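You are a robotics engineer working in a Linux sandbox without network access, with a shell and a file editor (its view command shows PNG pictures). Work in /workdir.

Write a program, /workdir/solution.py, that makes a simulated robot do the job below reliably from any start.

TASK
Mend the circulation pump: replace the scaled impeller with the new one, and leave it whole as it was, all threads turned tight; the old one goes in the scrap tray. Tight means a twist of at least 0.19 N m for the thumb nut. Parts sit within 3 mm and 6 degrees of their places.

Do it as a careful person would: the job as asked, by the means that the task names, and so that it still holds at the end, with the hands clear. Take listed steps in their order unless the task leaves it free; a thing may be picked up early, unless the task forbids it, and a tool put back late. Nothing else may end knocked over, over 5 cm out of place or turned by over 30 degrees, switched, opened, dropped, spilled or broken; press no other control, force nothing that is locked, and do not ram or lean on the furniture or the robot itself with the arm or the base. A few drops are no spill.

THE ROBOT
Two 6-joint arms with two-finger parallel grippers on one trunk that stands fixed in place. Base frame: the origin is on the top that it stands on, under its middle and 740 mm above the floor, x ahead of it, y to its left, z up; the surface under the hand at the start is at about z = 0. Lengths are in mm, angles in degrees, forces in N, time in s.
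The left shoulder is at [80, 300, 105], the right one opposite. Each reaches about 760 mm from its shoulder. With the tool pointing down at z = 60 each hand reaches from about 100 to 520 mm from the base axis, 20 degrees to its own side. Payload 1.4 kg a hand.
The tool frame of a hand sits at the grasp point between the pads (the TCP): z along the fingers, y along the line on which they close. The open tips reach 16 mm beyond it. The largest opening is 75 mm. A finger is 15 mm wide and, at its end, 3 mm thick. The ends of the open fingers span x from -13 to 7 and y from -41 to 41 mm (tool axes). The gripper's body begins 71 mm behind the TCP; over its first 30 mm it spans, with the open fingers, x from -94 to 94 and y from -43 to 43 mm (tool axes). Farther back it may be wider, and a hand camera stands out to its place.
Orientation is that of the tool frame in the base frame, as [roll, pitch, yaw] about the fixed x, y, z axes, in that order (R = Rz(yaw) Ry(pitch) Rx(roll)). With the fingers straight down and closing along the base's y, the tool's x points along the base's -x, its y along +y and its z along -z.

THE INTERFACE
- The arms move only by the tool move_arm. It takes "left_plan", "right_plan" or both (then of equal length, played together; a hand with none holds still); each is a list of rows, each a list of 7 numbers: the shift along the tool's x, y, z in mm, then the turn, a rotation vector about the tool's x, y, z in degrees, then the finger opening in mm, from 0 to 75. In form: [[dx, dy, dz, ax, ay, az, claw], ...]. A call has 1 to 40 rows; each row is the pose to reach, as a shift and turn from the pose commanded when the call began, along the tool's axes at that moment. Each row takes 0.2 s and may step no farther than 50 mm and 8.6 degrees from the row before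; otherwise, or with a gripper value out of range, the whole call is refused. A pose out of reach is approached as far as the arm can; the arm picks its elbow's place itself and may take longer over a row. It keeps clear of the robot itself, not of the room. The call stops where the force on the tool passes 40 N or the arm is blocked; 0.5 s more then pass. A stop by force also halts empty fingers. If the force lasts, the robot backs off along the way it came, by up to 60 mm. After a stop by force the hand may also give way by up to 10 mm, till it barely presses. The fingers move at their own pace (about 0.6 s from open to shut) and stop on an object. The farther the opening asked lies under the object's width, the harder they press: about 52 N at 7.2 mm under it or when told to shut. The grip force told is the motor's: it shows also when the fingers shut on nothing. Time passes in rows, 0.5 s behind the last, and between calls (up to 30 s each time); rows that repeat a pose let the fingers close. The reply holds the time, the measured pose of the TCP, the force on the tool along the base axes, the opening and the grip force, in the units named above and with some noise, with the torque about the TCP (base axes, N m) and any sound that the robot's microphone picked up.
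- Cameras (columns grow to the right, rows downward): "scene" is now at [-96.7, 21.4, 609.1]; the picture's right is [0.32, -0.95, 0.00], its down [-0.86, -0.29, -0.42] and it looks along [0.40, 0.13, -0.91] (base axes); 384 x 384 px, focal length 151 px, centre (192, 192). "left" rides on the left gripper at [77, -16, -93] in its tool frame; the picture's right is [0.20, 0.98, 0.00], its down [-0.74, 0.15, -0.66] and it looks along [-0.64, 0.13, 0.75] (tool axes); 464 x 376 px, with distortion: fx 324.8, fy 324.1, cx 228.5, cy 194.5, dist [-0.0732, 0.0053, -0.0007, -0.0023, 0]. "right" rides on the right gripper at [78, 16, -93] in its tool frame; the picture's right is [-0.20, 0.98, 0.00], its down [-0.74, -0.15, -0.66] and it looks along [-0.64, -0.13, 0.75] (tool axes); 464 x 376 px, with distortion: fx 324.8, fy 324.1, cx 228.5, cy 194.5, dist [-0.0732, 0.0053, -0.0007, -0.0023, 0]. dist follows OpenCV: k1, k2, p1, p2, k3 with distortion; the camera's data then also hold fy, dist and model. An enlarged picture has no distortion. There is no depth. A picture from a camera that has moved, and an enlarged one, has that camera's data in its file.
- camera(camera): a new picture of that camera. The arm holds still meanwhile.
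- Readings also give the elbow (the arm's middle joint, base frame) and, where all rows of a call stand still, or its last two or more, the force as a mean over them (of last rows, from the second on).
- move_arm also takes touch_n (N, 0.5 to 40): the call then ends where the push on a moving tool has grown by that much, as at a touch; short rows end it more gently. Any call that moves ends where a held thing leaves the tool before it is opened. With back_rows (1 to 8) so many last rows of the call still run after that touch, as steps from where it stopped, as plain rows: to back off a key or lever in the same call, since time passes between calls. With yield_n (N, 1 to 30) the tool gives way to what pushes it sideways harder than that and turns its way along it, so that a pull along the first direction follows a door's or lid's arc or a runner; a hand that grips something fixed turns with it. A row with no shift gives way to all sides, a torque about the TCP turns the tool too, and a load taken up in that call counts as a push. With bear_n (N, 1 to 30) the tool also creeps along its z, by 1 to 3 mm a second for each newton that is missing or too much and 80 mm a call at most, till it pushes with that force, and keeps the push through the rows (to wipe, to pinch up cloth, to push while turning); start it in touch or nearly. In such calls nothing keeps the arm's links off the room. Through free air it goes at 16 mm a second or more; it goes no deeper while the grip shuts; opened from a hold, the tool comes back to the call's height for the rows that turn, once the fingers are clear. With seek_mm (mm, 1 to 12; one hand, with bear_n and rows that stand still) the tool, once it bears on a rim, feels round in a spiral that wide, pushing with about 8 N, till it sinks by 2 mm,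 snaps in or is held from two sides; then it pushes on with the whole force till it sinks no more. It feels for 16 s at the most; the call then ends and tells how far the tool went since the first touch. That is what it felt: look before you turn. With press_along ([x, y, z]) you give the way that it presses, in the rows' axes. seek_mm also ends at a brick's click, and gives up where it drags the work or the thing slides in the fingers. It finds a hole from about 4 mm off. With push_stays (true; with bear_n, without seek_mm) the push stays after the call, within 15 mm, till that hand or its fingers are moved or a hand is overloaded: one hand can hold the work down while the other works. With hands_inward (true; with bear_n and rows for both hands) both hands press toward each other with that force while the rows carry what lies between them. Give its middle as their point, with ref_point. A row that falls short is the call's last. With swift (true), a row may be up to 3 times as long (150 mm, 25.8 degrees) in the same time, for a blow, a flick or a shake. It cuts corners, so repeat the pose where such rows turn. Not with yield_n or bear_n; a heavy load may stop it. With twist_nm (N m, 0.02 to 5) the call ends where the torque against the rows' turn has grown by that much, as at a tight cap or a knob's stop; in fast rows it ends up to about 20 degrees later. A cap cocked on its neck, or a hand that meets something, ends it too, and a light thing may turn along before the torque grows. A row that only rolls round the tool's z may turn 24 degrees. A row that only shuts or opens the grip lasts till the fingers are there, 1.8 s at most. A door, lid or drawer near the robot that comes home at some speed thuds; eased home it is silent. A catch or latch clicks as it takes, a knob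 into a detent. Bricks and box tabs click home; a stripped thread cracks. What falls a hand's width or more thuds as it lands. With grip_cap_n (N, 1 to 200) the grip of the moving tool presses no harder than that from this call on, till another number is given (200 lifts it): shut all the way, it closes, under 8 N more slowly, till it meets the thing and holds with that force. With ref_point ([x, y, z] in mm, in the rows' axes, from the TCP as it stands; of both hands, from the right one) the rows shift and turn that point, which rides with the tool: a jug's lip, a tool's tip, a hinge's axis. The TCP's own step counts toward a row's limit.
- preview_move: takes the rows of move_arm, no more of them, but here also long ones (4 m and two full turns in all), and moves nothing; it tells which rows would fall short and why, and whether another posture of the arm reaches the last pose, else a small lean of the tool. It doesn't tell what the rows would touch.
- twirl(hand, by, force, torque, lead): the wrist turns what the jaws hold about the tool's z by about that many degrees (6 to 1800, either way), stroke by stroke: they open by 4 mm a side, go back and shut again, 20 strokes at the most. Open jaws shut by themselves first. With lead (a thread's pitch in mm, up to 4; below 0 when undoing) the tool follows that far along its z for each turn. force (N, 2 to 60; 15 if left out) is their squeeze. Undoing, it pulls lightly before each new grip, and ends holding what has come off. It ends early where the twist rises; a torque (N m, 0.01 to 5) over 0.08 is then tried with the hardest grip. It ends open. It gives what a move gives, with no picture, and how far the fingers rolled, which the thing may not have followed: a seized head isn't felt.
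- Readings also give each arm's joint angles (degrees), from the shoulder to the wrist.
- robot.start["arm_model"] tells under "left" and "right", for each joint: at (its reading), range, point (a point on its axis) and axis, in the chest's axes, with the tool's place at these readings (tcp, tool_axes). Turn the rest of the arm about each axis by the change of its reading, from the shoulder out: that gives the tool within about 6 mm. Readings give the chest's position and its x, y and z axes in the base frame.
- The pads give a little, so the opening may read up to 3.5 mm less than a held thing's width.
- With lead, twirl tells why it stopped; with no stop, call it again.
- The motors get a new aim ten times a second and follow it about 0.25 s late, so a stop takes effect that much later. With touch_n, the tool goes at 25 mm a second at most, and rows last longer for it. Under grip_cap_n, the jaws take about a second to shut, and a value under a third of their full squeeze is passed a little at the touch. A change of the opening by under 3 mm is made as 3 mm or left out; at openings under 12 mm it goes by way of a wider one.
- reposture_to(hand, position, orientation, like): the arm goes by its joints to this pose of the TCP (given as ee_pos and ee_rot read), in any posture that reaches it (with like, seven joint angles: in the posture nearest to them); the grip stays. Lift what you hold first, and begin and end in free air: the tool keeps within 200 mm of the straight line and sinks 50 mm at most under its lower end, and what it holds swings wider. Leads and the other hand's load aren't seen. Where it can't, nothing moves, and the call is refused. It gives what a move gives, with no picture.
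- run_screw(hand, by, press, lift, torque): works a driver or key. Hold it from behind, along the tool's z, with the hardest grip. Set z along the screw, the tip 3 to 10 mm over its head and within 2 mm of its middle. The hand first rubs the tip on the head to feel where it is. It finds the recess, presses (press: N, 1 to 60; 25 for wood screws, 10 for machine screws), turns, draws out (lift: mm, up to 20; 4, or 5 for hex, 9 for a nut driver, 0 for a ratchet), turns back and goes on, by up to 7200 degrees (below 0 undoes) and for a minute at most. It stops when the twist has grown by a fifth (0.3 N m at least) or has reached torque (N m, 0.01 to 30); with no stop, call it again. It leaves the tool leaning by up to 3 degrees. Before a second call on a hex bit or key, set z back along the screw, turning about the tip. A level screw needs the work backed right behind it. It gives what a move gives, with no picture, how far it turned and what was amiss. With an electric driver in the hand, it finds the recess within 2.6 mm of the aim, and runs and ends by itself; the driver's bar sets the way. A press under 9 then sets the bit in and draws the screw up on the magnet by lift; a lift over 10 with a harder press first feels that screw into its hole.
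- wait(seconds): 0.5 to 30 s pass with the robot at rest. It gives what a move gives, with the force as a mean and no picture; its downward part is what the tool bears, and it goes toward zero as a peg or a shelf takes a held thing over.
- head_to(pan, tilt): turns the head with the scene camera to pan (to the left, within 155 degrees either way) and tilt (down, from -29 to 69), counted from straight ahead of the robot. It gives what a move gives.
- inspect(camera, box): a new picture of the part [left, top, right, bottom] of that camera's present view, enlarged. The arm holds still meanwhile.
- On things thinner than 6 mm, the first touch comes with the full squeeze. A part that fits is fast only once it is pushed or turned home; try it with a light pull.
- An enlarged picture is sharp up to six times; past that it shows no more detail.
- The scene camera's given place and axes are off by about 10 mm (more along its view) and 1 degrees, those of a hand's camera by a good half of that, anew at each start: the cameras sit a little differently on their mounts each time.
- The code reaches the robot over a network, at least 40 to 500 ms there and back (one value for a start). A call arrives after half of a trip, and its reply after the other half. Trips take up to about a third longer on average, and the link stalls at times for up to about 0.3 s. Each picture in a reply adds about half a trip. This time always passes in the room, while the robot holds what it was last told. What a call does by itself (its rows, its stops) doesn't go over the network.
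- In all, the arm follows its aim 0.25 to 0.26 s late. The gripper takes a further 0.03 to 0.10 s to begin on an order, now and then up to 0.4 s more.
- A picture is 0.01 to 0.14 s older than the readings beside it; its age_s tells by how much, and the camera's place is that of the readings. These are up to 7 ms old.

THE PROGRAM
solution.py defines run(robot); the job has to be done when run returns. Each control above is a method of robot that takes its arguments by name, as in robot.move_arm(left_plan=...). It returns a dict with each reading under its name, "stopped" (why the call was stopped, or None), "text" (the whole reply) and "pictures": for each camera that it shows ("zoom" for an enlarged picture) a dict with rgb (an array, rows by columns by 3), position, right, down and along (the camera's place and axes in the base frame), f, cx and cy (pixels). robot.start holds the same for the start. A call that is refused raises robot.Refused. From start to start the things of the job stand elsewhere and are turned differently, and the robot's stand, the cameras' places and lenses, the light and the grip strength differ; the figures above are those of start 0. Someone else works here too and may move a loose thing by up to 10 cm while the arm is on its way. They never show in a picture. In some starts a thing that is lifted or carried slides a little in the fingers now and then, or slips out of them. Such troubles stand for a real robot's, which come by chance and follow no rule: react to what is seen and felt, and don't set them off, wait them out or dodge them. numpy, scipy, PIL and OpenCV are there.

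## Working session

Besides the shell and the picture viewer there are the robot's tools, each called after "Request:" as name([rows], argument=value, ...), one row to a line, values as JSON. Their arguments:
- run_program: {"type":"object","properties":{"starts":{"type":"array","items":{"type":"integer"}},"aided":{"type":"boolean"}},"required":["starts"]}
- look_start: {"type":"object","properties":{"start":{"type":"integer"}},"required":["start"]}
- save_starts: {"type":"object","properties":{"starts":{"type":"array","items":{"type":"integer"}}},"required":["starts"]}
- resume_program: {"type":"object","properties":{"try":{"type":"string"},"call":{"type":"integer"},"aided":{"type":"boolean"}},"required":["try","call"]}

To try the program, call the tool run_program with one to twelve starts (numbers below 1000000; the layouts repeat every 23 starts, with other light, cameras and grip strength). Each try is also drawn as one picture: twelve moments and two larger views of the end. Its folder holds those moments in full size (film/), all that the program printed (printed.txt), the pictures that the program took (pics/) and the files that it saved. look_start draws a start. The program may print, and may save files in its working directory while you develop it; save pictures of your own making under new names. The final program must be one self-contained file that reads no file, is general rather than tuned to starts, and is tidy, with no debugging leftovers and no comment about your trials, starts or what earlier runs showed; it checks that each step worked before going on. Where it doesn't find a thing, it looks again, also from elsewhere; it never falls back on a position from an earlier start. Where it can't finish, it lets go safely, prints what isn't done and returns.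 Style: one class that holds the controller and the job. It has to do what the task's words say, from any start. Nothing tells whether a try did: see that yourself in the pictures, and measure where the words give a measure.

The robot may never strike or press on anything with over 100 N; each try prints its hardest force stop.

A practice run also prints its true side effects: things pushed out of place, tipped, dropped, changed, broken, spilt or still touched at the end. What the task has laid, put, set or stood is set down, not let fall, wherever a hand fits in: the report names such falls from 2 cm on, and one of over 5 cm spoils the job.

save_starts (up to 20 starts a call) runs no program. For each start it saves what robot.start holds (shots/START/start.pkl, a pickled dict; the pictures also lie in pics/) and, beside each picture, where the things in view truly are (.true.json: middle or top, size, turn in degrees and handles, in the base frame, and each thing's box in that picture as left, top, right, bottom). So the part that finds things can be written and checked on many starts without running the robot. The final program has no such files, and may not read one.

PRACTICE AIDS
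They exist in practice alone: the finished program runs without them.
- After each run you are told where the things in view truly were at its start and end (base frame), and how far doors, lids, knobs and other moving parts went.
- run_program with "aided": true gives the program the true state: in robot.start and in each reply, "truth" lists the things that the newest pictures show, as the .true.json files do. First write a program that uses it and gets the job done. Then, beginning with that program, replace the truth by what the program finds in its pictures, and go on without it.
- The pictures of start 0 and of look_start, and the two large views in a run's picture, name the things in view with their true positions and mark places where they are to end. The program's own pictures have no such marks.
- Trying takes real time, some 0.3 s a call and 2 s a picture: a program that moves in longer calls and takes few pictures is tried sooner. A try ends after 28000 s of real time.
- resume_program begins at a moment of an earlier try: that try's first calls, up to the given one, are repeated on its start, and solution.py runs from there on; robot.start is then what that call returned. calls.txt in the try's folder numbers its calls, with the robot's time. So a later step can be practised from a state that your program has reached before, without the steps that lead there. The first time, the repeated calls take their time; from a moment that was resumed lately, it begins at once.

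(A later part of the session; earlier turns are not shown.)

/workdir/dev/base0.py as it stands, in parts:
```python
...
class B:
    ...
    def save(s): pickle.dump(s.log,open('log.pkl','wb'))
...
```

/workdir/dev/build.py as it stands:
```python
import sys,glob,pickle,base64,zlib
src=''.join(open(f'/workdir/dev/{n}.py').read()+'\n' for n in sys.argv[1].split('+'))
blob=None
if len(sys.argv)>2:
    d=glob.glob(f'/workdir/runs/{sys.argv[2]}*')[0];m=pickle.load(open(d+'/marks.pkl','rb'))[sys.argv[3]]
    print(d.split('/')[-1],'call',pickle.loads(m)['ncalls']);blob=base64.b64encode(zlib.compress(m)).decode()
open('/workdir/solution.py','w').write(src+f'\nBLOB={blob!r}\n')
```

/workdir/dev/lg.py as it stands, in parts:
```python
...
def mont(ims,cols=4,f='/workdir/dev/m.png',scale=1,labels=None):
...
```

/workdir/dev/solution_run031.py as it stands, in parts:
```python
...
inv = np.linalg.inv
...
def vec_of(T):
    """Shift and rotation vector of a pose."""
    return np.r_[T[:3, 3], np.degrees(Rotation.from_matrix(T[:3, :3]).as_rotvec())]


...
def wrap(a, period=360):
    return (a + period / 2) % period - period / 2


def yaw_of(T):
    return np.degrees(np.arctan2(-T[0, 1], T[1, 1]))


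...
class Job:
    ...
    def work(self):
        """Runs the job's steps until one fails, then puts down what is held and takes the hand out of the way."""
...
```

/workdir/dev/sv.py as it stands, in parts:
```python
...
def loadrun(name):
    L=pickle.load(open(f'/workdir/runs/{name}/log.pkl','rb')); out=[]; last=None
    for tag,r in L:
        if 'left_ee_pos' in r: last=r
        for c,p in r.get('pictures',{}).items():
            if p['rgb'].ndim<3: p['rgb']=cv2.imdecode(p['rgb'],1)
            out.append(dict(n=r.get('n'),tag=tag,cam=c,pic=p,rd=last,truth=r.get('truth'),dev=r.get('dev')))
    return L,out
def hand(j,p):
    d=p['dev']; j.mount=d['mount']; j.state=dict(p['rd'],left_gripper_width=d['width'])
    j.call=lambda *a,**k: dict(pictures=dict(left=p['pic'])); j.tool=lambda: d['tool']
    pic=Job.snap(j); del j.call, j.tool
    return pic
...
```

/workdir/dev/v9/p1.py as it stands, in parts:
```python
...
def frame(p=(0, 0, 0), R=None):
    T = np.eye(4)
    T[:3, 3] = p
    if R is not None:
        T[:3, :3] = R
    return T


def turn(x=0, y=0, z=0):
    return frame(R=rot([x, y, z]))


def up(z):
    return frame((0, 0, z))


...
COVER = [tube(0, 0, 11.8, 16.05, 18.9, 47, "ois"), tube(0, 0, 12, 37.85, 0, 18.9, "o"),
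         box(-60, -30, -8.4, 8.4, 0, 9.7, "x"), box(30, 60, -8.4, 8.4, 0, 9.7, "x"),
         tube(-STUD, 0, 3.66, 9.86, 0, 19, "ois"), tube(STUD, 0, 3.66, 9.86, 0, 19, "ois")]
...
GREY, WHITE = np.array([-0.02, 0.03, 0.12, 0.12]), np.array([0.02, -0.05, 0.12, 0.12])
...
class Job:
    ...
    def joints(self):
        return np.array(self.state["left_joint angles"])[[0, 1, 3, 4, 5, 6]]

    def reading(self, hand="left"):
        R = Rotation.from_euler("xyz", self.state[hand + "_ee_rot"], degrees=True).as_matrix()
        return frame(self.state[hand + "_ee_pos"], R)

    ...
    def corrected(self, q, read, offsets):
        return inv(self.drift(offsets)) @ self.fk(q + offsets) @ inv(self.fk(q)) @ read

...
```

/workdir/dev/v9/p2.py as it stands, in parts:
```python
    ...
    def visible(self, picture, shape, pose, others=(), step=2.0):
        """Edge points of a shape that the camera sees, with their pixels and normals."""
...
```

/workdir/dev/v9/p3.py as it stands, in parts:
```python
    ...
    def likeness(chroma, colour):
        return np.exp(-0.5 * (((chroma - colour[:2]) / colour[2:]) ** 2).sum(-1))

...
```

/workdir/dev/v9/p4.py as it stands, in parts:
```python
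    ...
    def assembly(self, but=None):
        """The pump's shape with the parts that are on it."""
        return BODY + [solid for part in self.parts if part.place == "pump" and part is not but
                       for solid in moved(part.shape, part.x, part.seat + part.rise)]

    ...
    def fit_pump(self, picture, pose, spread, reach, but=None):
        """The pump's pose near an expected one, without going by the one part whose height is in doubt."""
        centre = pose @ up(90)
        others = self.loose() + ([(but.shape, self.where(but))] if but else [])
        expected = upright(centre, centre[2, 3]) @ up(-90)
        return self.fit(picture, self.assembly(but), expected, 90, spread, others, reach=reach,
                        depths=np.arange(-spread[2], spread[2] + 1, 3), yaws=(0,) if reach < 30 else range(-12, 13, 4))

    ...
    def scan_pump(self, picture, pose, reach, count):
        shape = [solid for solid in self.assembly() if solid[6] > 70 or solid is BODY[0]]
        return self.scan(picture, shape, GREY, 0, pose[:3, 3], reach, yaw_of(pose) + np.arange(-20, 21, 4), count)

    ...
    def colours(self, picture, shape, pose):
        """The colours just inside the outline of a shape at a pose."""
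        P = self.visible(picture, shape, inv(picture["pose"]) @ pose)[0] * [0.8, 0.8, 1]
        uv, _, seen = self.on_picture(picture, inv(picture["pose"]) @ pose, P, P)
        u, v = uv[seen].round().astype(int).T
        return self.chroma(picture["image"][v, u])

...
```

```bash
cd /workdir; cat dev/p2.py; python dev/seq.py 031 /tmp/s2.png 151:0:52
```

```text
    # ---- pictures

    @staticmethod
    def camera_pose(picture):
        axes = np.array([picture["right"], picture["down"], picture["along"]]).T
        return frame(picture["position"], Rotation.from_matrix(axes).as_matrix())

    @staticmethod
    def project(picture, X):
        z = np.maximum(X[..., 2], 1.0)
        x, y = X[..., 0] / z, X[..., 1] / z
        if "dist" in picture:
            k1, k2, p1, p2, k3 = picture["dist"]
            r2 = np.minimum(x * x + y * y, 3)
            g = 1 + r2 * (k1 + r2 * (k2 + r2 * k3))
            x, y = x * g + 2 * p1 * x * y + p2 * (r2 + 2 * x * x), y * g + p1 * (r2 + 2 * y * y) + 2 * p2 * x * y
        fx, fy = picture["f"], picture.get("fy", picture["f"])
        return np.stack([fx * x + picture["cx"] - 0.5, fy * y + picture["cy"] - 0.5], -1)

    def snap(self):
        """A picture of the hand camera, with the camera's true pose."""
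        picture = self.call("camera", camera="left")["pictures"]["left"]
        return self.mask_fingers(dict(picture, pose=self.tool() @ inv(self.mount)))

    def enlarge(self, picture, p):
        """A new picture of the hand camera's present view that shows a point as from close by."""
        X = apply(inv(picture["pose"]), p)
        size = np.array(picture["hidden"].shape[::-1])
        half = size / 2 * min(0.9, 140 / norm(X))
        middle = np.clip(self.project(picture, X), half, size - half)
        window = [int(a) for a in (*(middle - half), *(middle + half))]
        zoom = self.call("inspect", camera="left", box=window)["pictures"]["zoom"]
        pose = picture["pose"] @ inv(self.camera_pose(picture)) @ self.camera_pose(zoom)
        return self.mask_fingers(dict(zoom, pose=pose))

    def mask_fingers(self, picture):
        far = [[5.9, 30, -66], [5.9, 0, -70], [-70, 1.4, -58]]
        outline = np.vstack([FINGER, far]) + [0, self.state["left_gripper_width"] / 2, 0]
        hidden = np.zeros(picture["rgb"].shape[:2], np.uint8)
        for side in (-1, 1):
            for corners in ([0, 1, 2, 3, 4, 7, 8], [4, 5, 6, 7, 8]):
                uv = self.project(picture, apply(inv(picture["pose"]) @ self.tool(), outline[corners] * [1, side, 1]))
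                cv2.fillConvexPoly(hidden, cv2.convexHull(np.round(uv).astype(np.int32)), 1)
        return self.prepare(picture, cv2.dilate(hidden, np.ones((7, 7), np.uint8)) > 0)

    def overview(self):
        """The bench in the scene camera, joined from enlarged tiles."""
        whole = self.call("camera", camera="scene")["pictures"]["scene"]
        pose = self.camera_pose(whole)
        bench = [(x, y, z) for x, y in ((60, -250), (0, 620), (520, -300), (600, 600)) for z in (0, 100)]
        uv = self.project(whole, apply(inv(pose), bench))
        size, tile, zoom = len(whole["rgb"]), 96, 4
        counts = np.minimum(np.ceil(np.ptp(uv, axis=0) / tile - 0.25), size // tile).astype(int)
        corner = np.clip((uv.min(0) + uv.max(0) - counts * tile) / 2, 0, size - counts * tile).astype(int)
        rows = []
        for top in corner[1] + tile * np.arange(counts[1]):
            boxes = [[int(left), int(top), int(left + tile), int(top + tile)]
                     for left in corner[0] + tile * np.arange(counts[0])]
            tiles = [self.call("inspect", camera="scene", box=b)["pictures"]["zoom"]["rgb"] for b in boxes]
            rows.append(np.hstack([cv2.resize(t, (tile * zoom, tile * zoom)) for t in tiles]))
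        return self.prepare(dict(rgb=np.vstack(rows), pose=pose, f=whole["f"] * zoom,
                                 cx=(whole["cx"] - corner[0]) * zoom, cy=(whole["cy"] - corner[1]) * zoom))

    def prepare(self, picture, hidden=None):
        image = cv2.GaussianBlur(np.sqrt(picture["rgb"].astype(np.float32) + 10) * 16, (0, 0), 0.7)
        hidden = np.zeros(image.shape[:2], bool) if hidden is None else hidden
        return dict(picture, image=image, hidden=hidden, slant=self.slant(image, hidden))

    @staticmethod
    def slant(image, hidden, blur=1.2):
        """At each pixel the cosine and sine of twice the edge's direction, fading where there is no edge."""
        soft = cv2.GaussianBlur(image, (0, 0), blur)
        gx, gy = cv2.Sobel(soft, -1, 1, 0) / 8, cv2.Sobel(soft, -1, 0, 1) / 8
        xx, xy, yy = (gx * gx).sum(2), (gx * gy).sum(2), (gy * gy).sum(2)
        return (np.stack([xx - yy, 2 * xy]) / (xx + yy + 16) * ~hidden).astype(np.float32)

    # ---- outline fitting

    @staticmethod
    def outline(shape, eye, step):
        """Points and tangents of a shape's marked edges."""
        points, tangents = [], []

        def add_line(a, b, step):
            a, b = np.array(a, float), np.array(b, float)
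            n = max(3, int(norm(b - a) / step))
            points.append(a + (np.arange(n)[:, None] + 0.5) / n * (b - a))
            tangents.append(np.tile((b - a) / norm(b - a), (n, 1)))

        for kind, a, b, c, d, z0, z1, edges in shape:
            if kind == "box":
                if "x" in edges:
                    for y in (c, d):
                        add_line((a, y, z1), (b, y, z1), step * (2 if z1 < 10 else 1))
                if "y" in edges:
                    for x in (a, b):
                        add_line((x, c, z1), (x, d, z1), step * (2 if z1 < 10 else 1))
                continue
            for mark, r, z in (("o", d, z1), ("i", c, z1), ("b", d, z0), ("h", c, z0)):
                if mark in edges:
                    t = np.linspace(0, 2 * np.pi, max(20, int(2 * np.pi * r / step)), endpoint=False)
                    points.append(np.c_[a + r * np.cos(t), b + r * np.sin(t), 0 * t + z])
                    tangents.append(np.c_[-np.sin(t), np.cos(t), 0 * t])
            for t in np.arange(0, 360, 18) if "k" in edges else ():
                hub, rim = (np.array([a, b, z1]) + r * rot([0, 0, t])[:, 0] for r in (c + 1, d))
                add_line(hub, rim, step)
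                add_line(rim, rim + (0, 0, z0 - z1), step)
            if "s" in edges:
                toward = np.arctan2(eye[1] - b, eye[0] - a)
                spread = np.arccos(min(1, d / max(1e-6, np.hypot(eye[0] - a, eye[1] - b))))
                for t in (toward - spread, toward + spread):
                    x, y = a + d * np.cos(t), b + d * np.sin(t)
                    add_line((x, y, z0), (x, y, z1), step)
        return np.vstack(points), np.vstack(tangents)

    @staticmethod
    def inside(shape, P, margin):
        x, y, z = P[..., 0], P[..., 1], P[..., 2]
        hit = np.zeros(x.shape, bool)
        for kind, a, b, c, d, z0, z1, _ in shape:
            level = (z > z0 + min(margin, 0)) & (z < z1 - margin)
            if kind == "box":
                hit |= level & (x > a + margin) & (x < b - margin) & (y > c + margin) & (y < d - margin)
            else:
                r2 = (x - a) ** 2 + (y - b) ** 2
                hit |= level & (r2 < (d - margin) ** 2) & (r2 >= (max(0, c + margin) ** 2 if c else 0))
        return hit

    def on_picture(self, picture, pose, P, tangents):
        """Pixels and edge normals of model points, and which of them are in view."""
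        X = apply(pose, P)
        uv = self.project(picture, X)
        t = self.project(picture, apply(pose, P + 0.2 * tangents)) - uv
        t /= norm(t, axis=1)[:, None] + 1e-9
        h, w = picture["hidden"].shape
        ahead = (X[:, 2] > 20) & (norm(X[:, :2], axis=1) < 1.6 * X[:, 2])
        seen = ahead & (uv > 3).all(1) & (uv < [w - 4, h - 4]).all(1)
        seen[seen] = ~picture["hidden"][uv[seen, 1].astype(int), uv[seen, 0].astype(int)]
        return uv, np.c_[t[:, 1], -t[:, 0]], seen

    def visible(self, picture, shape, pose, others=(), step=2.0):
        """Edge points of a shape that the camera sees, with their pixels and normals."""
        eye = inv(pose)[:3, 3]
        P, tangents = self.outline(shape, eye, step)
        uv, normals, seen = self.on_picture(picture, pose, P, tangents)
        rays = eye - P[seen]
        rays = P[seen][:, None] + (rays / norm(rays, axis=1)[:, None])[:, None] * RAY[:, None]
        covered = self.inside(shape, rays, 0.3).any(1)
        for other, its_pose in others:
            covered |= self.inside(other, apply(inv(its_pose) @ pose, rays[:, 3:]), -0.7).any(1)
        seen[seen] = ~covered
        return P[seen], uv[seen], normals[seen]

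    @staticmethod
    def edge_search(picture, uv, normals, reach):
        """Nearest clear edge along each normal: its pixel and its weight."""
        s = np.arange(-reach - 1, reach + 1.01, 0.5)
        along = np.c_[-normals[:, 1], normals[:, 0]]
        profile = 0
        for k in (-1.3, 0, 1.3):
            q = (uv[:, None] + normals[:, None] * s[:, None] + k * along[:, None]).astype(np.float32)
            profile = profile + cv2.remap(picture["image"], q[..., 0], q[..., 1], cv2.INTER_LINEAR,
                                          borderMode=cv2.BORDER_REPLICATE) / 3
        g = norm(profile[:, 4:] - profile[:, :-4], axis=2) / 2
        s = s[3:-3]
        before, here, after = g[:, :-2], g[:, 1:-1], g[:, 2:]
        peak = (here >= before) & (here > after)
        merit = np.where(peak, np.sqrt(np.minimum(here, 25)) * np.exp(-(s / reach) ** 2), 0)
        at = np.arange(len(uv)), merit.argmax(1)
        shift = s[at[1]] + 0.25 * (before[at] - after[at]) / np.minimum(before[at] - 2 * here[at] + after[at], -1e-6)
        weight = np.clip((here[at] - 1.5) / 6, 0, 1) * (merit[at] > 0)
        return uv + normals * np.clip(shift, -reach, reach)[:, None], weight

    @staticmethod
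    def slide(picture, uv, normals, reach):
        """How well the edges agree with the picture, for every shift within reach."""
        slant = np.pad(picture["slant"], ((0, 0), (reach, reach), (reach, reach)))
        size = 2 * reach + 1
        score = np.zeros((size, size), np.float32)
        for (u, v), (nx, ny) in zip(np.round(uv).astype(int), normals.astype(np.float32)):
            cosine, sine = slant[:, v:v + size, u:u + size]
            score += cosine * (nx * nx - ny * ny) + sine * (2 * nx * ny)
        return score / max(1, len(uv))

    def refine(self, picture, sample, prior, spread, start=None, reaches=(6, 4, 3, 2, 2)):
        """Fits a pose to the edges. sample(pose) gives points, pixels and normals.

        prior is the expected pose and spread its uncertainty along and about its own axes.
        Returns the pose, the share of points that lie on an edge, and the pose's uncertainty.
        """
        x = np.zeros(6) if start is None else vec_of(inv(prior) @ start)
        stiffness = np.asarray(spread, float) ** -2
        for reach in reaches:
            P, uv, normals = sample(prior @ pose_of(x))
            if len(P) < 12:
                return prior, 0.0, np.asarray(spread, float)
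            found, weight = self.edge_search(picture, uv, normals, reach)

            def misses(x):
                return ((self.project(picture, apply(prior @ pose_of(x), P)) - found) * normals).sum(1)

            for _ in range(3):
                r = misses(x)
                J = np.stack([(misses(x + 1e-3 * e) - r) / 1e-3 for e in np.eye(6)], 1)
                w = weight / (1 + (4 * r / reach) ** 2) ** 1.5 / 0.6 ** 2
                H = J.T @ (J * w[:, None]) + np.diag(stiffness)
                x = x - np.linalg.solve(H, J.T @ (w * r) + x * stiffness)
        share = np.mean((np.abs(misses(x)) < 0.8) & (weight > 0.15))
        return prior @ pose_of(x), share, np.sqrt(np.diag(inv(H)))

    def locate(self, picture, shape, pose, centre, spread, others=(), reach=0, depths=(0,), yaws=(0,), keep=3):
        """Pose of a shape in the camera's frame, searched for around the expected one."""
        centre = frame(centre)

        def sample(T, step=2.0):
            P, uv, normals = self.visible(picture, shape, T @ inv(centre), others, step)
            return P - centre[:3, 3], uv, normals

        prior = pose @ centre
        starts = []
        for depth in depths if reach else ():
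            for yaw in yaws:
                T = frame(prior[:3, 3] / norm(prior[:3, 3]) * depth) @ prior @ turn(z=yaw)
                P, uv, normals = sample(T, 3.0)
                if len(P) >= 12:
                    score = self.slide(picture, uv, normals, reach)
                    v, u = np.unravel_index(score.argmax(), score.shape)
                    shift = np.array([u - reach, v - reach, 0]) * T[2, 3] / picture["f"]
                    starts.append((score.max(), frame(shift) @ T))
        starts = [T for _, T in sorted(starts, key=lambda s: -s[0])[:keep]] or [prior]
        T, share, doubt = max((self.refine(picture, sample, prior, spread, T) for T in starts), key=lambda fit: fit[1])
        return T @ inv(centre), share, doubt

    def finger_edges(self, width):
        points, tangents = [], []
        for side in (-1, 1):
            for k, count in enumerate((20, 8, 2, 14, 20)):
                if k < 2 and side < 0 and width < 45:
                    continue
                edge = FINGER[k + 1] - FINGER[k]
                u = np.linspace(0.1, 0.9, count) if count > 2 else np.array([0.35, 0.6])
                points.append((FINGER[k] + u[:, None] * edge + [0, width / 2, 0]) * [1, side, 1])
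                tangents.append(np.tile(edge / norm(edge) * [1, side, 1], (count, 1)))
        return np.vstack(points), np.vstack(tangents)

    def fit_mount(self, picture, width):
        """The tool's pose in the camera's frame, from the outline of the empty fingers."""
        picture = self.prepare(picture)
        P, tangents = self.finger_edges(width)

        def sample(T):
            uv, normals, seen = self.on_picture(picture, T, P, tangents)
            return P[seen], uv[seen], normals[seen]

        told = inv(self.camera_pose(picture)) @ self.reading()
        starts = []
        for depth in range(-32, 33, 4):
            T = frame([0, 0, depth]) @ told
            score = self.slide(picture, *sample(T)[1:], 40)
            v, u = np.unravel_index(score.argmax(), score.shape)
            starts.append((score.max(), frame(np.array([u - 40, v - 40, 0]) * T[2, 3] / picture["f"]) @ T))
        starts.sort(key=lambda s: -s[0])
        fits = [self.refine(picture, sample, told, [12, 12, 12, 0.6, 0.6, 0.6], T) for _, T in starts[:3]]
        return max(fits, key=lambda fit: fit[1])
```

```bash
cd /workdir/dev; cat > e18.py <<'EOF'

# survey only
class Surv(Dbg):
    def fit_mount(self, *a):
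        r = super().fit_mount(*a); say("   mount", "%.2f" % r[1], vec_of(inv(self.mount) @ r[0]).round(1), r[2].round(2)); return r
    def confirm_pump(self, p, yaws):
        say("CONFIRM?", p.round(), list(yaws)); r = super().confirm_pump(p, yaws); say("CONFIRM", r, self.offsets); return r
    def steps(self):
        yield "survey", self.survey
        yield "report", self.report
    def report(self):
        for n, P in (("pump cover", self.pump), ("scrap tray", self.scrap_tray), ("parts tray", self.parts_tray), ("leaflet", self.leaflet), ("new impeller", self.new.pose)):
            t = self.truth.get(n)
            say("END", n, None if P is None or t is None else ((P[:2, 3] - t["centre"][:2]).round(1), round(wrap(yaw_of(P) - t["yaw"], 90 if n == "scrap tray" else 180 if n == "parts tray" else 360))))
        say("END offsets", self.offsets, "calls", self.ncalls, "t", self.state["t"])
    def stand_clear(self): pass
def run(robot):
    j=Surv(robot)
    try: j.work()
    except Exception:
        import traceback; say(traceback.format_exc()); print('CRASH',traceback.format_exc()[-300:])
    finally: j.save()
EOF
python build.py p1+p2+p3+p4+p5+p6+p7+dbg+e18
```

```text
(no output)
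```

Request:
run_program(starts=[151], aided=true)

```text
start 151: the program ran to its end; ended at 456 s after 94 calls; force stops 0; side effects: none; picture: runs/032_start151/film.png
truly, at the start (base frame, mm): pump motor middle [410.0, 163.0, 57.0], turned -120.0 degrees; new impeller middle [477.0, 357.0, 18.0], turned -135.0 degrees; pump cover middle [405.0, 165.0, 105.0], turned -120.0 degrees; thumb nut middle [439.0, 224.0, 109.0], turned -120.0 degrees; thumb nut middle [371.0, 107.0, 109.0], turned -120.0 degrees; scrap top [197.0, -42.0, 4.0], turned -140.0 degrees; parts tray middle [583.0, 336.0, 6.0], turned -135.0 degrees; scrap tray middle [197.0, -42.0, 13.0], turned -140.0 degrees; leaflet middle [555.0, -60.0, 133.0], turned -135.0 degrees
truly, at the end (base frame, mm): pump motor middle [410.0, 163.0, 57.0], turned -120.0 degrees; new impeller middle [477.0, 357.0, 18.0], turned -135.0 degrees; pump cover middle [405.0, 165.0, 105.0], turned -120.0 degrees; thumb nut middle [439.0, 224.0, 109.0], turned -120.0 degrees; thumb nut middle [371.0, 107.0, 109.0], turned -120.0 degrees; scrap top [197.0, -42.0, 4.0], turned -140.0 degrees; parts tray middle [583.0, 336.0, 6.0], turned -135.0 degrees; scrap tray middle [197.0, -42.0, 13.0], turned -140.0 degrees; leaflet middle [555.0, -60.0, 133.0], turned -135.0 degrees
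```

```bash
cd /workdir; cp dev/solution_run031.py solution.py; grep -vE "^\s+(fit|scan) " runs/032_start151/dbg.txt | cut -c1-200; grep -E "^\s+(fit|scan) " runs/032_start151/dbg.txt | wc -l
```

```text
> survey  call 0 t 0.0
   > find_pump  call 0 t 0.0
   mount 0.96 [ 0.6 -0.1 -5.5 -0.5  0.2 -0.1] [0.08 0.09 0.14 0.13 0.17 0.21]
CONFIRM? [390. 148.   0.] [np.float64(59.99999999999999)]
      < glance 63.3235472688221  r299 az-24 z156.8 s0 t12 w75.1 F[0.9, -0.3, 0.4] 
CONFIRM False [0. 0. 0. 0. 0. 0.]
CONFIRM? [390. 148.   0.] [np.float64(59.99999999999999)]
      < glance 63.3235472688221  r300 az-24 z156.5 s-0 t12 w75.1 F[-1.9, 1.2, -2.0] 
CONFIRM False [0. 0. 0. 0. 0. 0.]
CONFIRM? [440. 260.   0.] [np.float64(20.0)]
      < glance 82.09946349085601  r299 az-6 z156.5 s-1 t12 w75.1 F[0.2, -0.7, -1.3] 
CONFIRM False [0. 0. 0. 0. 0. 0.]
CONFIRM? [402. 146.   0.] [np.float64(59.99999999999999)]
      < glance 75.0733261643648  r302 az-24 z158.6 s-0 t12 w75.1 F[1.7, -1.2, 0.4] 
CONFIRM False [0. 0. 0. 0. 0. 0.]
CONFIRM? [380. 154.   0.] [np.float64(59.99999999999999)]
      < glance 51.732853171266925  r298 az-24 z157.7 s0 t12 w75.1 F[0.6, 0.0, 0.5] 
CONFIRM False [0. 0. 0. 0. 0. 0.]
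CONFIRM? [298. 132.   0.] [np.float64(36.0)]
      < glance 45  r247 az-34 z157.6 s0 t9 w75.1 F[2.3, -0.7, 1.2] 
CONFIRM True [0. 0. 0. 8. 0. 0.]
CONFIRM? [406. 163.   0.] [np.float64(58.08319627145756)]
      < glance 72.4223656540841  r298 az-21 z160.4 s-1 t12 w75.1 F[-0.8, 0.1, -1.0] 
CONFIRM False [0. 0. 0. 8. 0. 0.]
CONFIRM? [295. 214.   0.] [0, 36, 72, 108, 144]
      < glance 45  r207 az-21 z158.5 s0 t12 w75.1 F[2.2, -1.3, 0.6] 
CONFIRM True [ 0.  0.  0.  8. -4.  0.]
CONFIRM? [396. 157.   0.] [np.float64(57.58030639280407)]
      < glance 65.27383382998181  r298 az-23 z160.7 s-0 t12 w75.1 F[-0.7, 1.8, -0.7] 
CONFIRM False [ 0.  0.  0.  8. -4.  0.]
CONFIRM? [306. 343.   0.] [0, 36, 72, 108, 144]
      < glance 45  r204 az10 z158.3 s-0 t12 w75.1 F[1.6, -0.2, 1.4] 
CONFIRM False [ 0.  0.  0.  8. -4.  0.]
CONFIRM? [252. 461.   0.] [0, 36, 72, 108, 144]
      < glance 45  r203 az40 z156.9 s0 t12 w75.1 F[-0.9, -0.9, -1.9] 
CONFIRM False [ 0.  0.  0.  8. -4.  0.]
CONFIRM? [221. 108.   0.] [0, 36, 72, 108, 144]
      < glance 45  r205 az-50 z159.7 s0 t12 w75.1 F[1.8, -1.1, 2.1] 
CONFIRM False [ 0.  0.  0.  8. -4.  0.]
CONFIRM? [146. 535.   0.] [0, 36, 72, 108, 144]
      < glance 45  r204 az70 z159.8 s0 t12 w75.1 F[0.4, 0.6, 0.9] 
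CONFIRM False [ 0.  0.  0.  8. -4.  0.]
CONFIRM? [408. 173.   0.] [0, 36, 72, 108, 144]
      < glance 70.0  r300 az-21 z160.6 s1 t12 w75.1 F[1.0, -1.6, 2.2] 
CONFIRM True [0. 0. 0. 8. 0. 0.]
   < find_pump   r305 az-20 z161.0 s1 t13 w75.1 F[1.0, -1.6, 2.2] 
   > calibrate  call 75 t 368.2
   offsets [-0.    0.64  1.39  5.42 -1.04 -0.07] [406.74 160.85]
   offsets [-0.    0.37  1.57  5.72 -0.78  1.17] [407.38 163.26]
   offsets [ 0.    0.24  1.67  5.94 -0.67  1.56] [407.64 164.24]
   offsets [-0.    0.19  1.71  6.1  -0.65  1.69] [407.67 164.85]
   offsets [ 0.    0.2   1.71  6.06 -0.62  1.92] [407.61 164.86]
   offsets [ 0.   -0.04  2.    6.09 -0.72  1.35] [407.22 164.65]
   offsets [ 0.   -0.19  2.19  6.12 -0.81  1.19] [406.99 164.72]
   offsets [-0.   -0.1   2.1   6.19 -0.81  1.27] [407.07 164.73]
   < calibrate   r393 az-21 z155.1 s-0 t9 w75.1 F[1.0, -0.7, 1.2] 
   < glance   r375 az8 z158.1 s-0 t9 w75.1 F[2.5, -0.3, 1.0] 
    ident 94 new impeller True 0:0.87 15:0.52 122:0.58 179:0.37 -> slope 0 | true [477.0, 357.0, 18.0] tilt 0 yaw -135.0 err [ 5.4  1.3 -1.9]
< survey   r375 az8 z158.1 s-0 t9 w75.1 F[2.5, -0.3, 1.0] 
END pump cover (array([ 2.1, -0.3]), 0)
END scrap tray (array([-1.,  4.]), 0)
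END parts tray (array([ 1., -2.]), -1)
END leaflet (array([5., 4.]), -1)
END new impeller (array([5.4, 1.4]), 179)
END offsets [-0.   -0.1   2.1   6.19 -0.81  1.27] calls 94 t 455.3
815
```

```bash
cd /workdir; awk '/CONFIRM\?/{n++} n==1||n==4' runs/032_start151/dbg.txt | cut -c1-130; cat dev/ov.py; cat dev/lg.py | head -40
```

```text
CONFIRM? [390. 148.   0.] [np.float64(59.99999999999999)]
      < glance 63.3235472688221  r299 az-24 z156.8 s0 t12 w75.1 F[0.9, -0.3, 0.4] 
       scan [(0.2, [436.0, 134.0], 48)]
       scan [(0.19, [400.0, 146.0], 60)]
       scan [(0.2, [414.0, 152.0], 40)]
       scan [(0.2, [416.0, 136.0], 44)]
       scan [(0.19, [386.0, 136.0], 44)]
       scan [(0.22, [420.0, 144.0], 48)]
       scan [(0.2, [376.0, 160.0], 44)]
       scan [(0.19, [392.0, 156.0], 60)]
       scan [(0.21, [386.0, 164.0], 44)]
       scan [(0.21, [424.0, 128.0], 48)]
       scan [(0.21, [404.0, 130.0], 40)]
       scan [(0.21, [432.0, 132.0], 44)]
       scan [(0.2, [406.0, 160.0], 56)]
       scan [(0.19, [400.0, 156.0], 60)]
       scan [(0.2, [380.0, 174.0], 44)]
       fit 11 pump27 0.28 [-2.4 -1.5 24.5 -1.9 -2.1  0.7]
       fit 11 pump27 0.28 [ 3.2 -8.1 24.6 -0.6 -1.   8.8]
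       fit 11 pump27 0.28 [-0.3 -1.7 33.2 -3.5  0.2 14.9]
       fit 11 pump27 0.30 [-1.3  4.  25.5  0.3 -0.9  7.7]
       fit 11 pump27 0.25 [-0.8 -0.  28.2 -3.2 -2.3 13.4]
       fit 11 pump27 0.27 [  4.6 -11.2  22.2   2.5  -0.7   9.4]
CONFIRM False [0. 0. 0. 0. 0. 0.]
       scan [(0.33, [390.0, 148.0], 60), (0.3, [440.0, 260.0], 20), (0.28, [576.0, 24.0], 56), (0.28, [52.0, 232.0], 84)]
CONFIRM? [402. 146.   0.] [np.float64(59.99999999999999)]
      < glance 75.0733261643648  r302 az-24 z158.6 s-0 t12 w75.1 F[1.7, -1.2, 0.4] 
       scan [(0.21, [386.0, 152.0], 44)]
       scan [(0.2, [378.0, 144.0], 48)]
       scan [(0.2, [414.0, 154.0], 40)]
       scan [(0.2, [422.0, 136.0], 40)]
       scan [(0.2, [388.0, 138.0], 44)]
       scan [(0.21, [418.0, 148.0], 44)]
       scan [(0.2, [418.0, 152.0], 56)]
       scan [(0.19, [410.0, 146.0], 60)]
       scan [(0.23, [388.0, 166.0], 44)]
       scan [(0.22, [424.0, 130.0], 48)]
       scan [(0.22, [406.0, 128.0], 44)]
       scan [(0.21, [420.0, 138.0], 40)]
       scan [(0.2, [408.0, 162.0], 56)]
       scan [(0.19, [400.0, 156.0], 60)]
       scan [(0.21, [416.0, 168.0], 52)]
       fit 39 pump27 0.29 [ 15.3 -18.2  14.1   0.3  -1.4   7.9]
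       fit 39 pump27 0.30 [ 2.2 -1.1 31.7 -4.2 -0.3 13.3]
       fit 39 pump27 0.30 [-1.6  2.7 25.1 -0.7 -0.8  8. ]
       fit 39 pump27 0.28 [ 3.2 -8.2 27.8 -1.  -2.4 13.9]
       fit 39 pump27 0.31 [-2.5 -5.  25.  -2.  -3.1  5.8]
       fit 39 pump27 0.37 [ 16.3 -19.5  14.8  -0.7  -0.9  12.8]
CONFIRM False [0. 0. 0. 0. 0. 0.]
       scan [(0.38, [380.0, 154.0], 60), (0.28, [38.0, 224.0], 60), (0.26, [298.0, 132.0], 36), (0.26, [422.0, -98.0], 4)]
# ov.py run n1 n2 ... : overlays of the best fits on the pictures of those calls (crop around fits)
from sv import *
def overlay(run,ns,zoom=3,crop=None,which=None,raw=False):
    L,o=loadrun(run); F=pickle.load(open(f'/workdir/runs/{run}/fits.pkl','rb')); j=job(int(run.split('start')[1])%23); ims=[]
    for n in ns:
        p=next(p for p in o if p['n']>=n and p['cam']=='left' and p['dev']); pic=hand(j,p)
        im=cv2.resize(pic['rgb'],None,fx=zoom,fy=zoom,interpolation=cv2.INTER_CUBIC); best={}; uvs=[]
        for m,shape,T,share in F:
            if m==p['n'] and share>=best.get(len(shape),(0,))[0]: best[len(shape)]=(share,shape,T)
        for share,shape,T in best.values():
            uv=j.visible(pic,shape,T,[(s,t) for _,s,t in best.values() if s is not shape])[1]
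            if len(shape)<8: uvs.append(uv)
            if not raw:
              for u,v in uv: cv2.circle(im,(int((u+.5)*zoom),int((v+.5)*zoom)),1,(255,0,0) if len(shape)<8 else (0,255,0),-1)
        if crop:
            c=(np.vstack(uvs).mean(0) if uvs else np.array([232,220])); c=np.clip(c,crop,[464-crop,376-crop]).astype(int)*zoom; im=im[c[1]-crop*zoom:c[1]+crop*zoom,c[0]-crop*zoom:c[0]+crop*zoom].copy()
        cv2.putText(im,'%s %d %s'%(run[-7:],p['n'],[round(float(b[0]),2) for b in best.values()]),(4,16),0,.5,(255,255,0),1); ims.append(im)
    return ims
def grid(ims,cols,name='m.png'):
    while len(ims)%cols: ims.append(0*ims[0])
    cv2.imwrite(name,np.vstack([np.hstack(ims[i:i+cols]) for i in range(0,len(ims),cols)])[...,::-1])
if __name__=='__main__':
    grid(overlay(sys.argv[1],list(map(int,sys.argv[3:])),1,None),int(sys.argv[2]))
import pickle,glob,cv2,numpy as np,sys
def load(n):
    d=glob.glob(f'/workdir/runs/{int(n):03d}_*')[0] if str(n).isdigit() else glob.glob(f'/workdir/runs/{n}*')[0]
    L=pickle.load(open(d+'/log.pkl','rb')); out=[]; last=None
    for tag,r in L:
        if 'left_ee_pos' in r: last=r
        for c,p in r.get('pictures',{}).items(): out.append(dict(tag=tag,cam=c,pic=p,rd=last,truth=r.get('truth'),dev=r.get('dev')))
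    return L,out
def mont(ims,cols=4,f='/workdir/dev/m.png',scale=1,labels=None):
    ims=[np.ascontiguousarray(cv2.resize(i,None,fx=scale,fy=scale,interpolation=cv2.INTER_AREA if scale<1 else cv2.INTER_CUBIC)) for i in ims]
    h=max(i.shape[0] for i in ims);w=max(i.shape[1] for i in ims)
    M=np.zeros((h*((len(ims)+cols-1)//cols),w*cols,3),np.uint8)
    for k,i in enumerate(ims):
        if labels: cv2.putText(i,str(labels[k]),(3,14),0,.45,(0,255,0),1)
        M[k//cols*h:k//cols*h+i.shape[0],k%cols*w:k%cols*w+i.shape[1]]=i
    cv2.imwrite(f,M[:,:,::-1])
```

```bash
cd /workdir/dev; cat sv.py; ls ../runs | tr '\n' ' ' | cut -c1-3000; ls ../runs/*/log.pkl | wc -l
```

```text
import sys;sys.path.insert(0,'..')
import glob
exec(compile(''.join(open(f).read() for f in sorted(glob.glob('p[0-9].py'))),'all.py','exec'))
open('all.py','w').write(''.join(open(f).read() for f in sorted(glob.glob('p[0-9].py'))))
from lg import *
np.set_printoptions(suppress=True,precision=2,linewidth=170)
def folder(i): return [d.split('/')[-1] for d in sorted(glob.glob(f'/workdir/runs/01[45]_start{i}'))][0]
def job(i):
    class R: start=pickle.load(open(f'/workdir/shots/{i%23 if i>39 else i}/start.pkl','rb'))
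    return Job(R)
def loadrun(name):
    L=pickle.load(open(f'/workdir/runs/{name}/log.pkl','rb')); out=[]; last=None
    for tag,r in L:
        if 'left_ee_pos' in r: last=r
        for c,p in r.get('pictures',{}).items():
            if p['rgb'].ndim<3: p['rgb']=cv2.imdecode(p['rgb'],1)
            out.append(dict(n=r.get('n'),tag=tag,cam=c,pic=p,rd=last,truth=r.get('truth'),dev=r.get('dev')))
    return L,out
def hand(j,p):
    d=p['dev']; j.mount=d['mount']; j.state=dict(p['rd'],left_gripper_width=d['width'])
    j.call=lambda *a,**k: dict(pictures=dict(left=p['pic'])); j.tool=lambda: d['tool']
    pic=Job.snap(j); del j.call, j.tool
    return pic
def tdict(t): 
    o={}
    for x in t:
        n=x['name']
        if n=='thumb nut': n='nut1' if 'nut0' in o else 'nut0'
        o[n]=x
    return o
004_start9 005_start9 006_start9 007_start9 008_start9 009_start9 010_start9 011_start9 012_start9 013_start9 014_start0 014_start1 014_start10 014_start11 014_start2 014_start3 014_start4 014_start5 014_start6 014_start7 014_start8 014_start9 015_start12 015_start13 015_start14 015_start15 015_start16 015_start17 015_start18 015_start19 015_start20 015_start21 015_start22 016_start0 016_start14 016_start16 016_start17 016_start20 016_start4 016_start7 016_start9 017_start0 017_start14 017_start16 017_start20 017_start7 017_start9 018_start9 019_start1 019_start10 019_start11 019_start12 019_start16 019_start2 019_start22 019_start3 019_start4 019_start5 019_start6 019_start8 020_start13 020_start15 020_start17 020_start21 020_start3 020_start5 021_start13 021_start4 022_start13 022_start52 022_start53 022_start55 022_start57 022_start59 022_start60 022_start62 022_start64 022_start65 022_start66 022_start68 023_start62 023_start70 023_start78 023_start81 023_start88 023_start91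 024_start100 024_start101 024_start102 024_start103 024_start104 024_start105 024_start106 024_start107 024_start108 024_start109 024_start110 024_start111 025_start112 025_start113 025_start114 025_start115 025_start116 025_start117 025_start118 025_start119 025_start120 025_start121 025_start122 025_start123 026_start124 026_start125 026_start126 026_start127 026_start128 026_start129 026_start130 026_start131 026_start132 026_start133 026_start134 026_start135 027_start130 027_start136 027_start137 027_start138 027_start139 027_start140 027_start141 027_start142 027_start143 027_start144 027_start145 027_start146 028_start10 028_start16 028_start19 028_start3 028_start4 028_start5 028_start7 028_start8 029_start0 029_start1 029_start11 029_start13 029_start14 029_start20 029_start21 029_start6 030_start0 030_start1 030_start11 030_start14 030_start20 030_start6 031_start147 031_start148 031_start149 031_start150 031_start151 031_start152 031_start153 031_start154 031_start155 031_start156 031_start157 031_start158 032_start151 
120
```

```bash
cd /workdir/dev; export OMP_NUM_THREADS=1; cat > t32.py <<'EOF'
from sv import *
import re
def case(run):
    L,o=loadrun(run)
    class R: start=L[0][1]
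    j=Job(R); return j,L,o
j,L,o=case('032_start151')
hs=[p for p in o if p['cam']=='left' and p['dev']]
true_off=np.array([0,-.1,2.1,6.19,-.81,1.27]); P=frame((406,165,0))@turn(z=60)
ims=[]
for p in hs[1:7]:
    pic=hand(j,p)
    q,rd=j.joints(),j.reading()
    out=[]
    for off in (true_off,np.array([0,0,0,8,0,0.]),np.array([0,0,0,4,0,0.])):
        view=dict(pic,pose=j.corrected(q,rd,off)@inv(j.mount))
        s=j.scan_pump(view,P,130,2)
        T,sh=j.fit_pump(view,P,(12,12,12,3,3,3),40)
        out.append((round(s[0][0],2),s[0][1][:2,3].round(),round(yaw_of(s[0][1])),round(sh,2),vec_of(inv(P@up(90))@T@up(90)).round(1)))
    view=dict(pic,pose=j.corrected(q,rd,true_off)@inv(j.mount))
    T,sh=j.fit_pump(view,P,(12,12,12,3,3,3),40)
    c=j.colours(view,COVER,T@up(82))
    print(p['n'],'chroma',np.median(c,0),'like',j.likeness(c,GREY).mean()); [print('   ',x) for x in out]
    im=cv2.resize(pic['rgb'],None,fx=1.25,fy=1.25)
    for u,v in j.visible(view,j.assembly(),inv(view['pose'])@T)[1]: cv2.circle(im,(int(u*1.25),int(v*1.25)),1,(0,255,0),-1)
    ims.append(im)
mont(ims,3)
EOF
python t32.py
```

```text
11 chroma [-0.05  0.07] like 0.8196498161792051
    (0.2, array([404., 165.]), 56, np.float64(0.7), array([-0.5,  0. , -0.8,  0.6, -0. , -0.3]))
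    (0.19, array([406., 161.]), 56, np.float64(0.7), array([-1.2, -0.6,  8.1,  0.5, -1. , -1.5]))
    (0.2, array([376., 161.]), 44, np.float64(0.6), array([-6.9, -7.9, 11.6, -0.7, -1.4, -1.3]))
21 chroma [-0.05  0.07] like 0.8183023718317587
    (0.2, array([400., 165.]), 56, np.float64(0.74), array([-0.8,  0.2, -0.9,  0.6,  0. , -0.3]))
    (0.2, array([406., 161.]), 56, np.float64(0.74), array([-1.5, -0.5,  8. ,  0.5, -0.9, -1.5]))
    (0.2, array([376., 161.]), 44, np.float64(0.74), array([-7.3, -7.8, 12.4, -3.4, -1.3, -1.5]))
23 chroma [-0.02  0.06] like 0.8380320578433864
    (0.18, array([374., 245.]), 80, np.float64(0.79), array([ 1.6, -0.1, -2.1,  0.7, -0.1, -0.2]))
    (0.18, array([380., 239.]), 76, np.float64(0.8), array([ 0.2,  2.3,  5.1,  0.9, -1. , -1.4]))
    (0.17, array([388., 237.]), 76, np.float64(0.79), array([ 1.1, -3.5,  8.3, -2.7, -2.7, -1.4]))
39 chroma [-0.05  0.07] like 0.8249897333077538
    (0.2, array([404., 163.]), 60, np.float64(0.76), array([ 0.2,  0.1, -0.2,  0.5,  0.1, -0.2]))
    (0.2, array([408., 163.]), 56, np.float64(0.75), array([-0.5, -0.4,  8.7,  0.4, -0.8, -1.4]))
    (0.2, array([416., 151.]), 56, np.float64(0.75), array([-6.3, -7.9, 12.9, -3.6, -1.3, -1.3]))
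53 chroma [-0.05  0.08] like 0.8124312079425826
    (0.21, array([404., 165.]), 56, np.float64(0.73), array([-0.5,  0.1, -0.6,  0.6, -0. , -0.3]))
    (0.2, array([408., 161.]), 56, np.float64(0.73), array([-1.2, -0.5,  8.3,  0.5, -0.9, -1.5]))
    (0.2, array([376., 161.]), 44, np.float64(0.72), array([-7. , -8. , 12.7, -3.5, -1.4, -1.5]))
55 chroma [-0.04  0.07] like 0.7735780772701094
    (0.23, array([404., 165.]), 60, np.float64(0.76), array([-0.4,  0.2, -0.6,  0.9, -0. , -0.7]))
    (0.22, array([416., 155.]), 60, np.float64(0.75), array([-2.4, -1.9,  9.6,  0.5, -0.9, -1.9]))
    (0.18, array([428., 139.]), 60, np.float64(0.76), array([-12.2,  -9.4,  16.2,  -3.3,  -0.6,  -1.9]))
```

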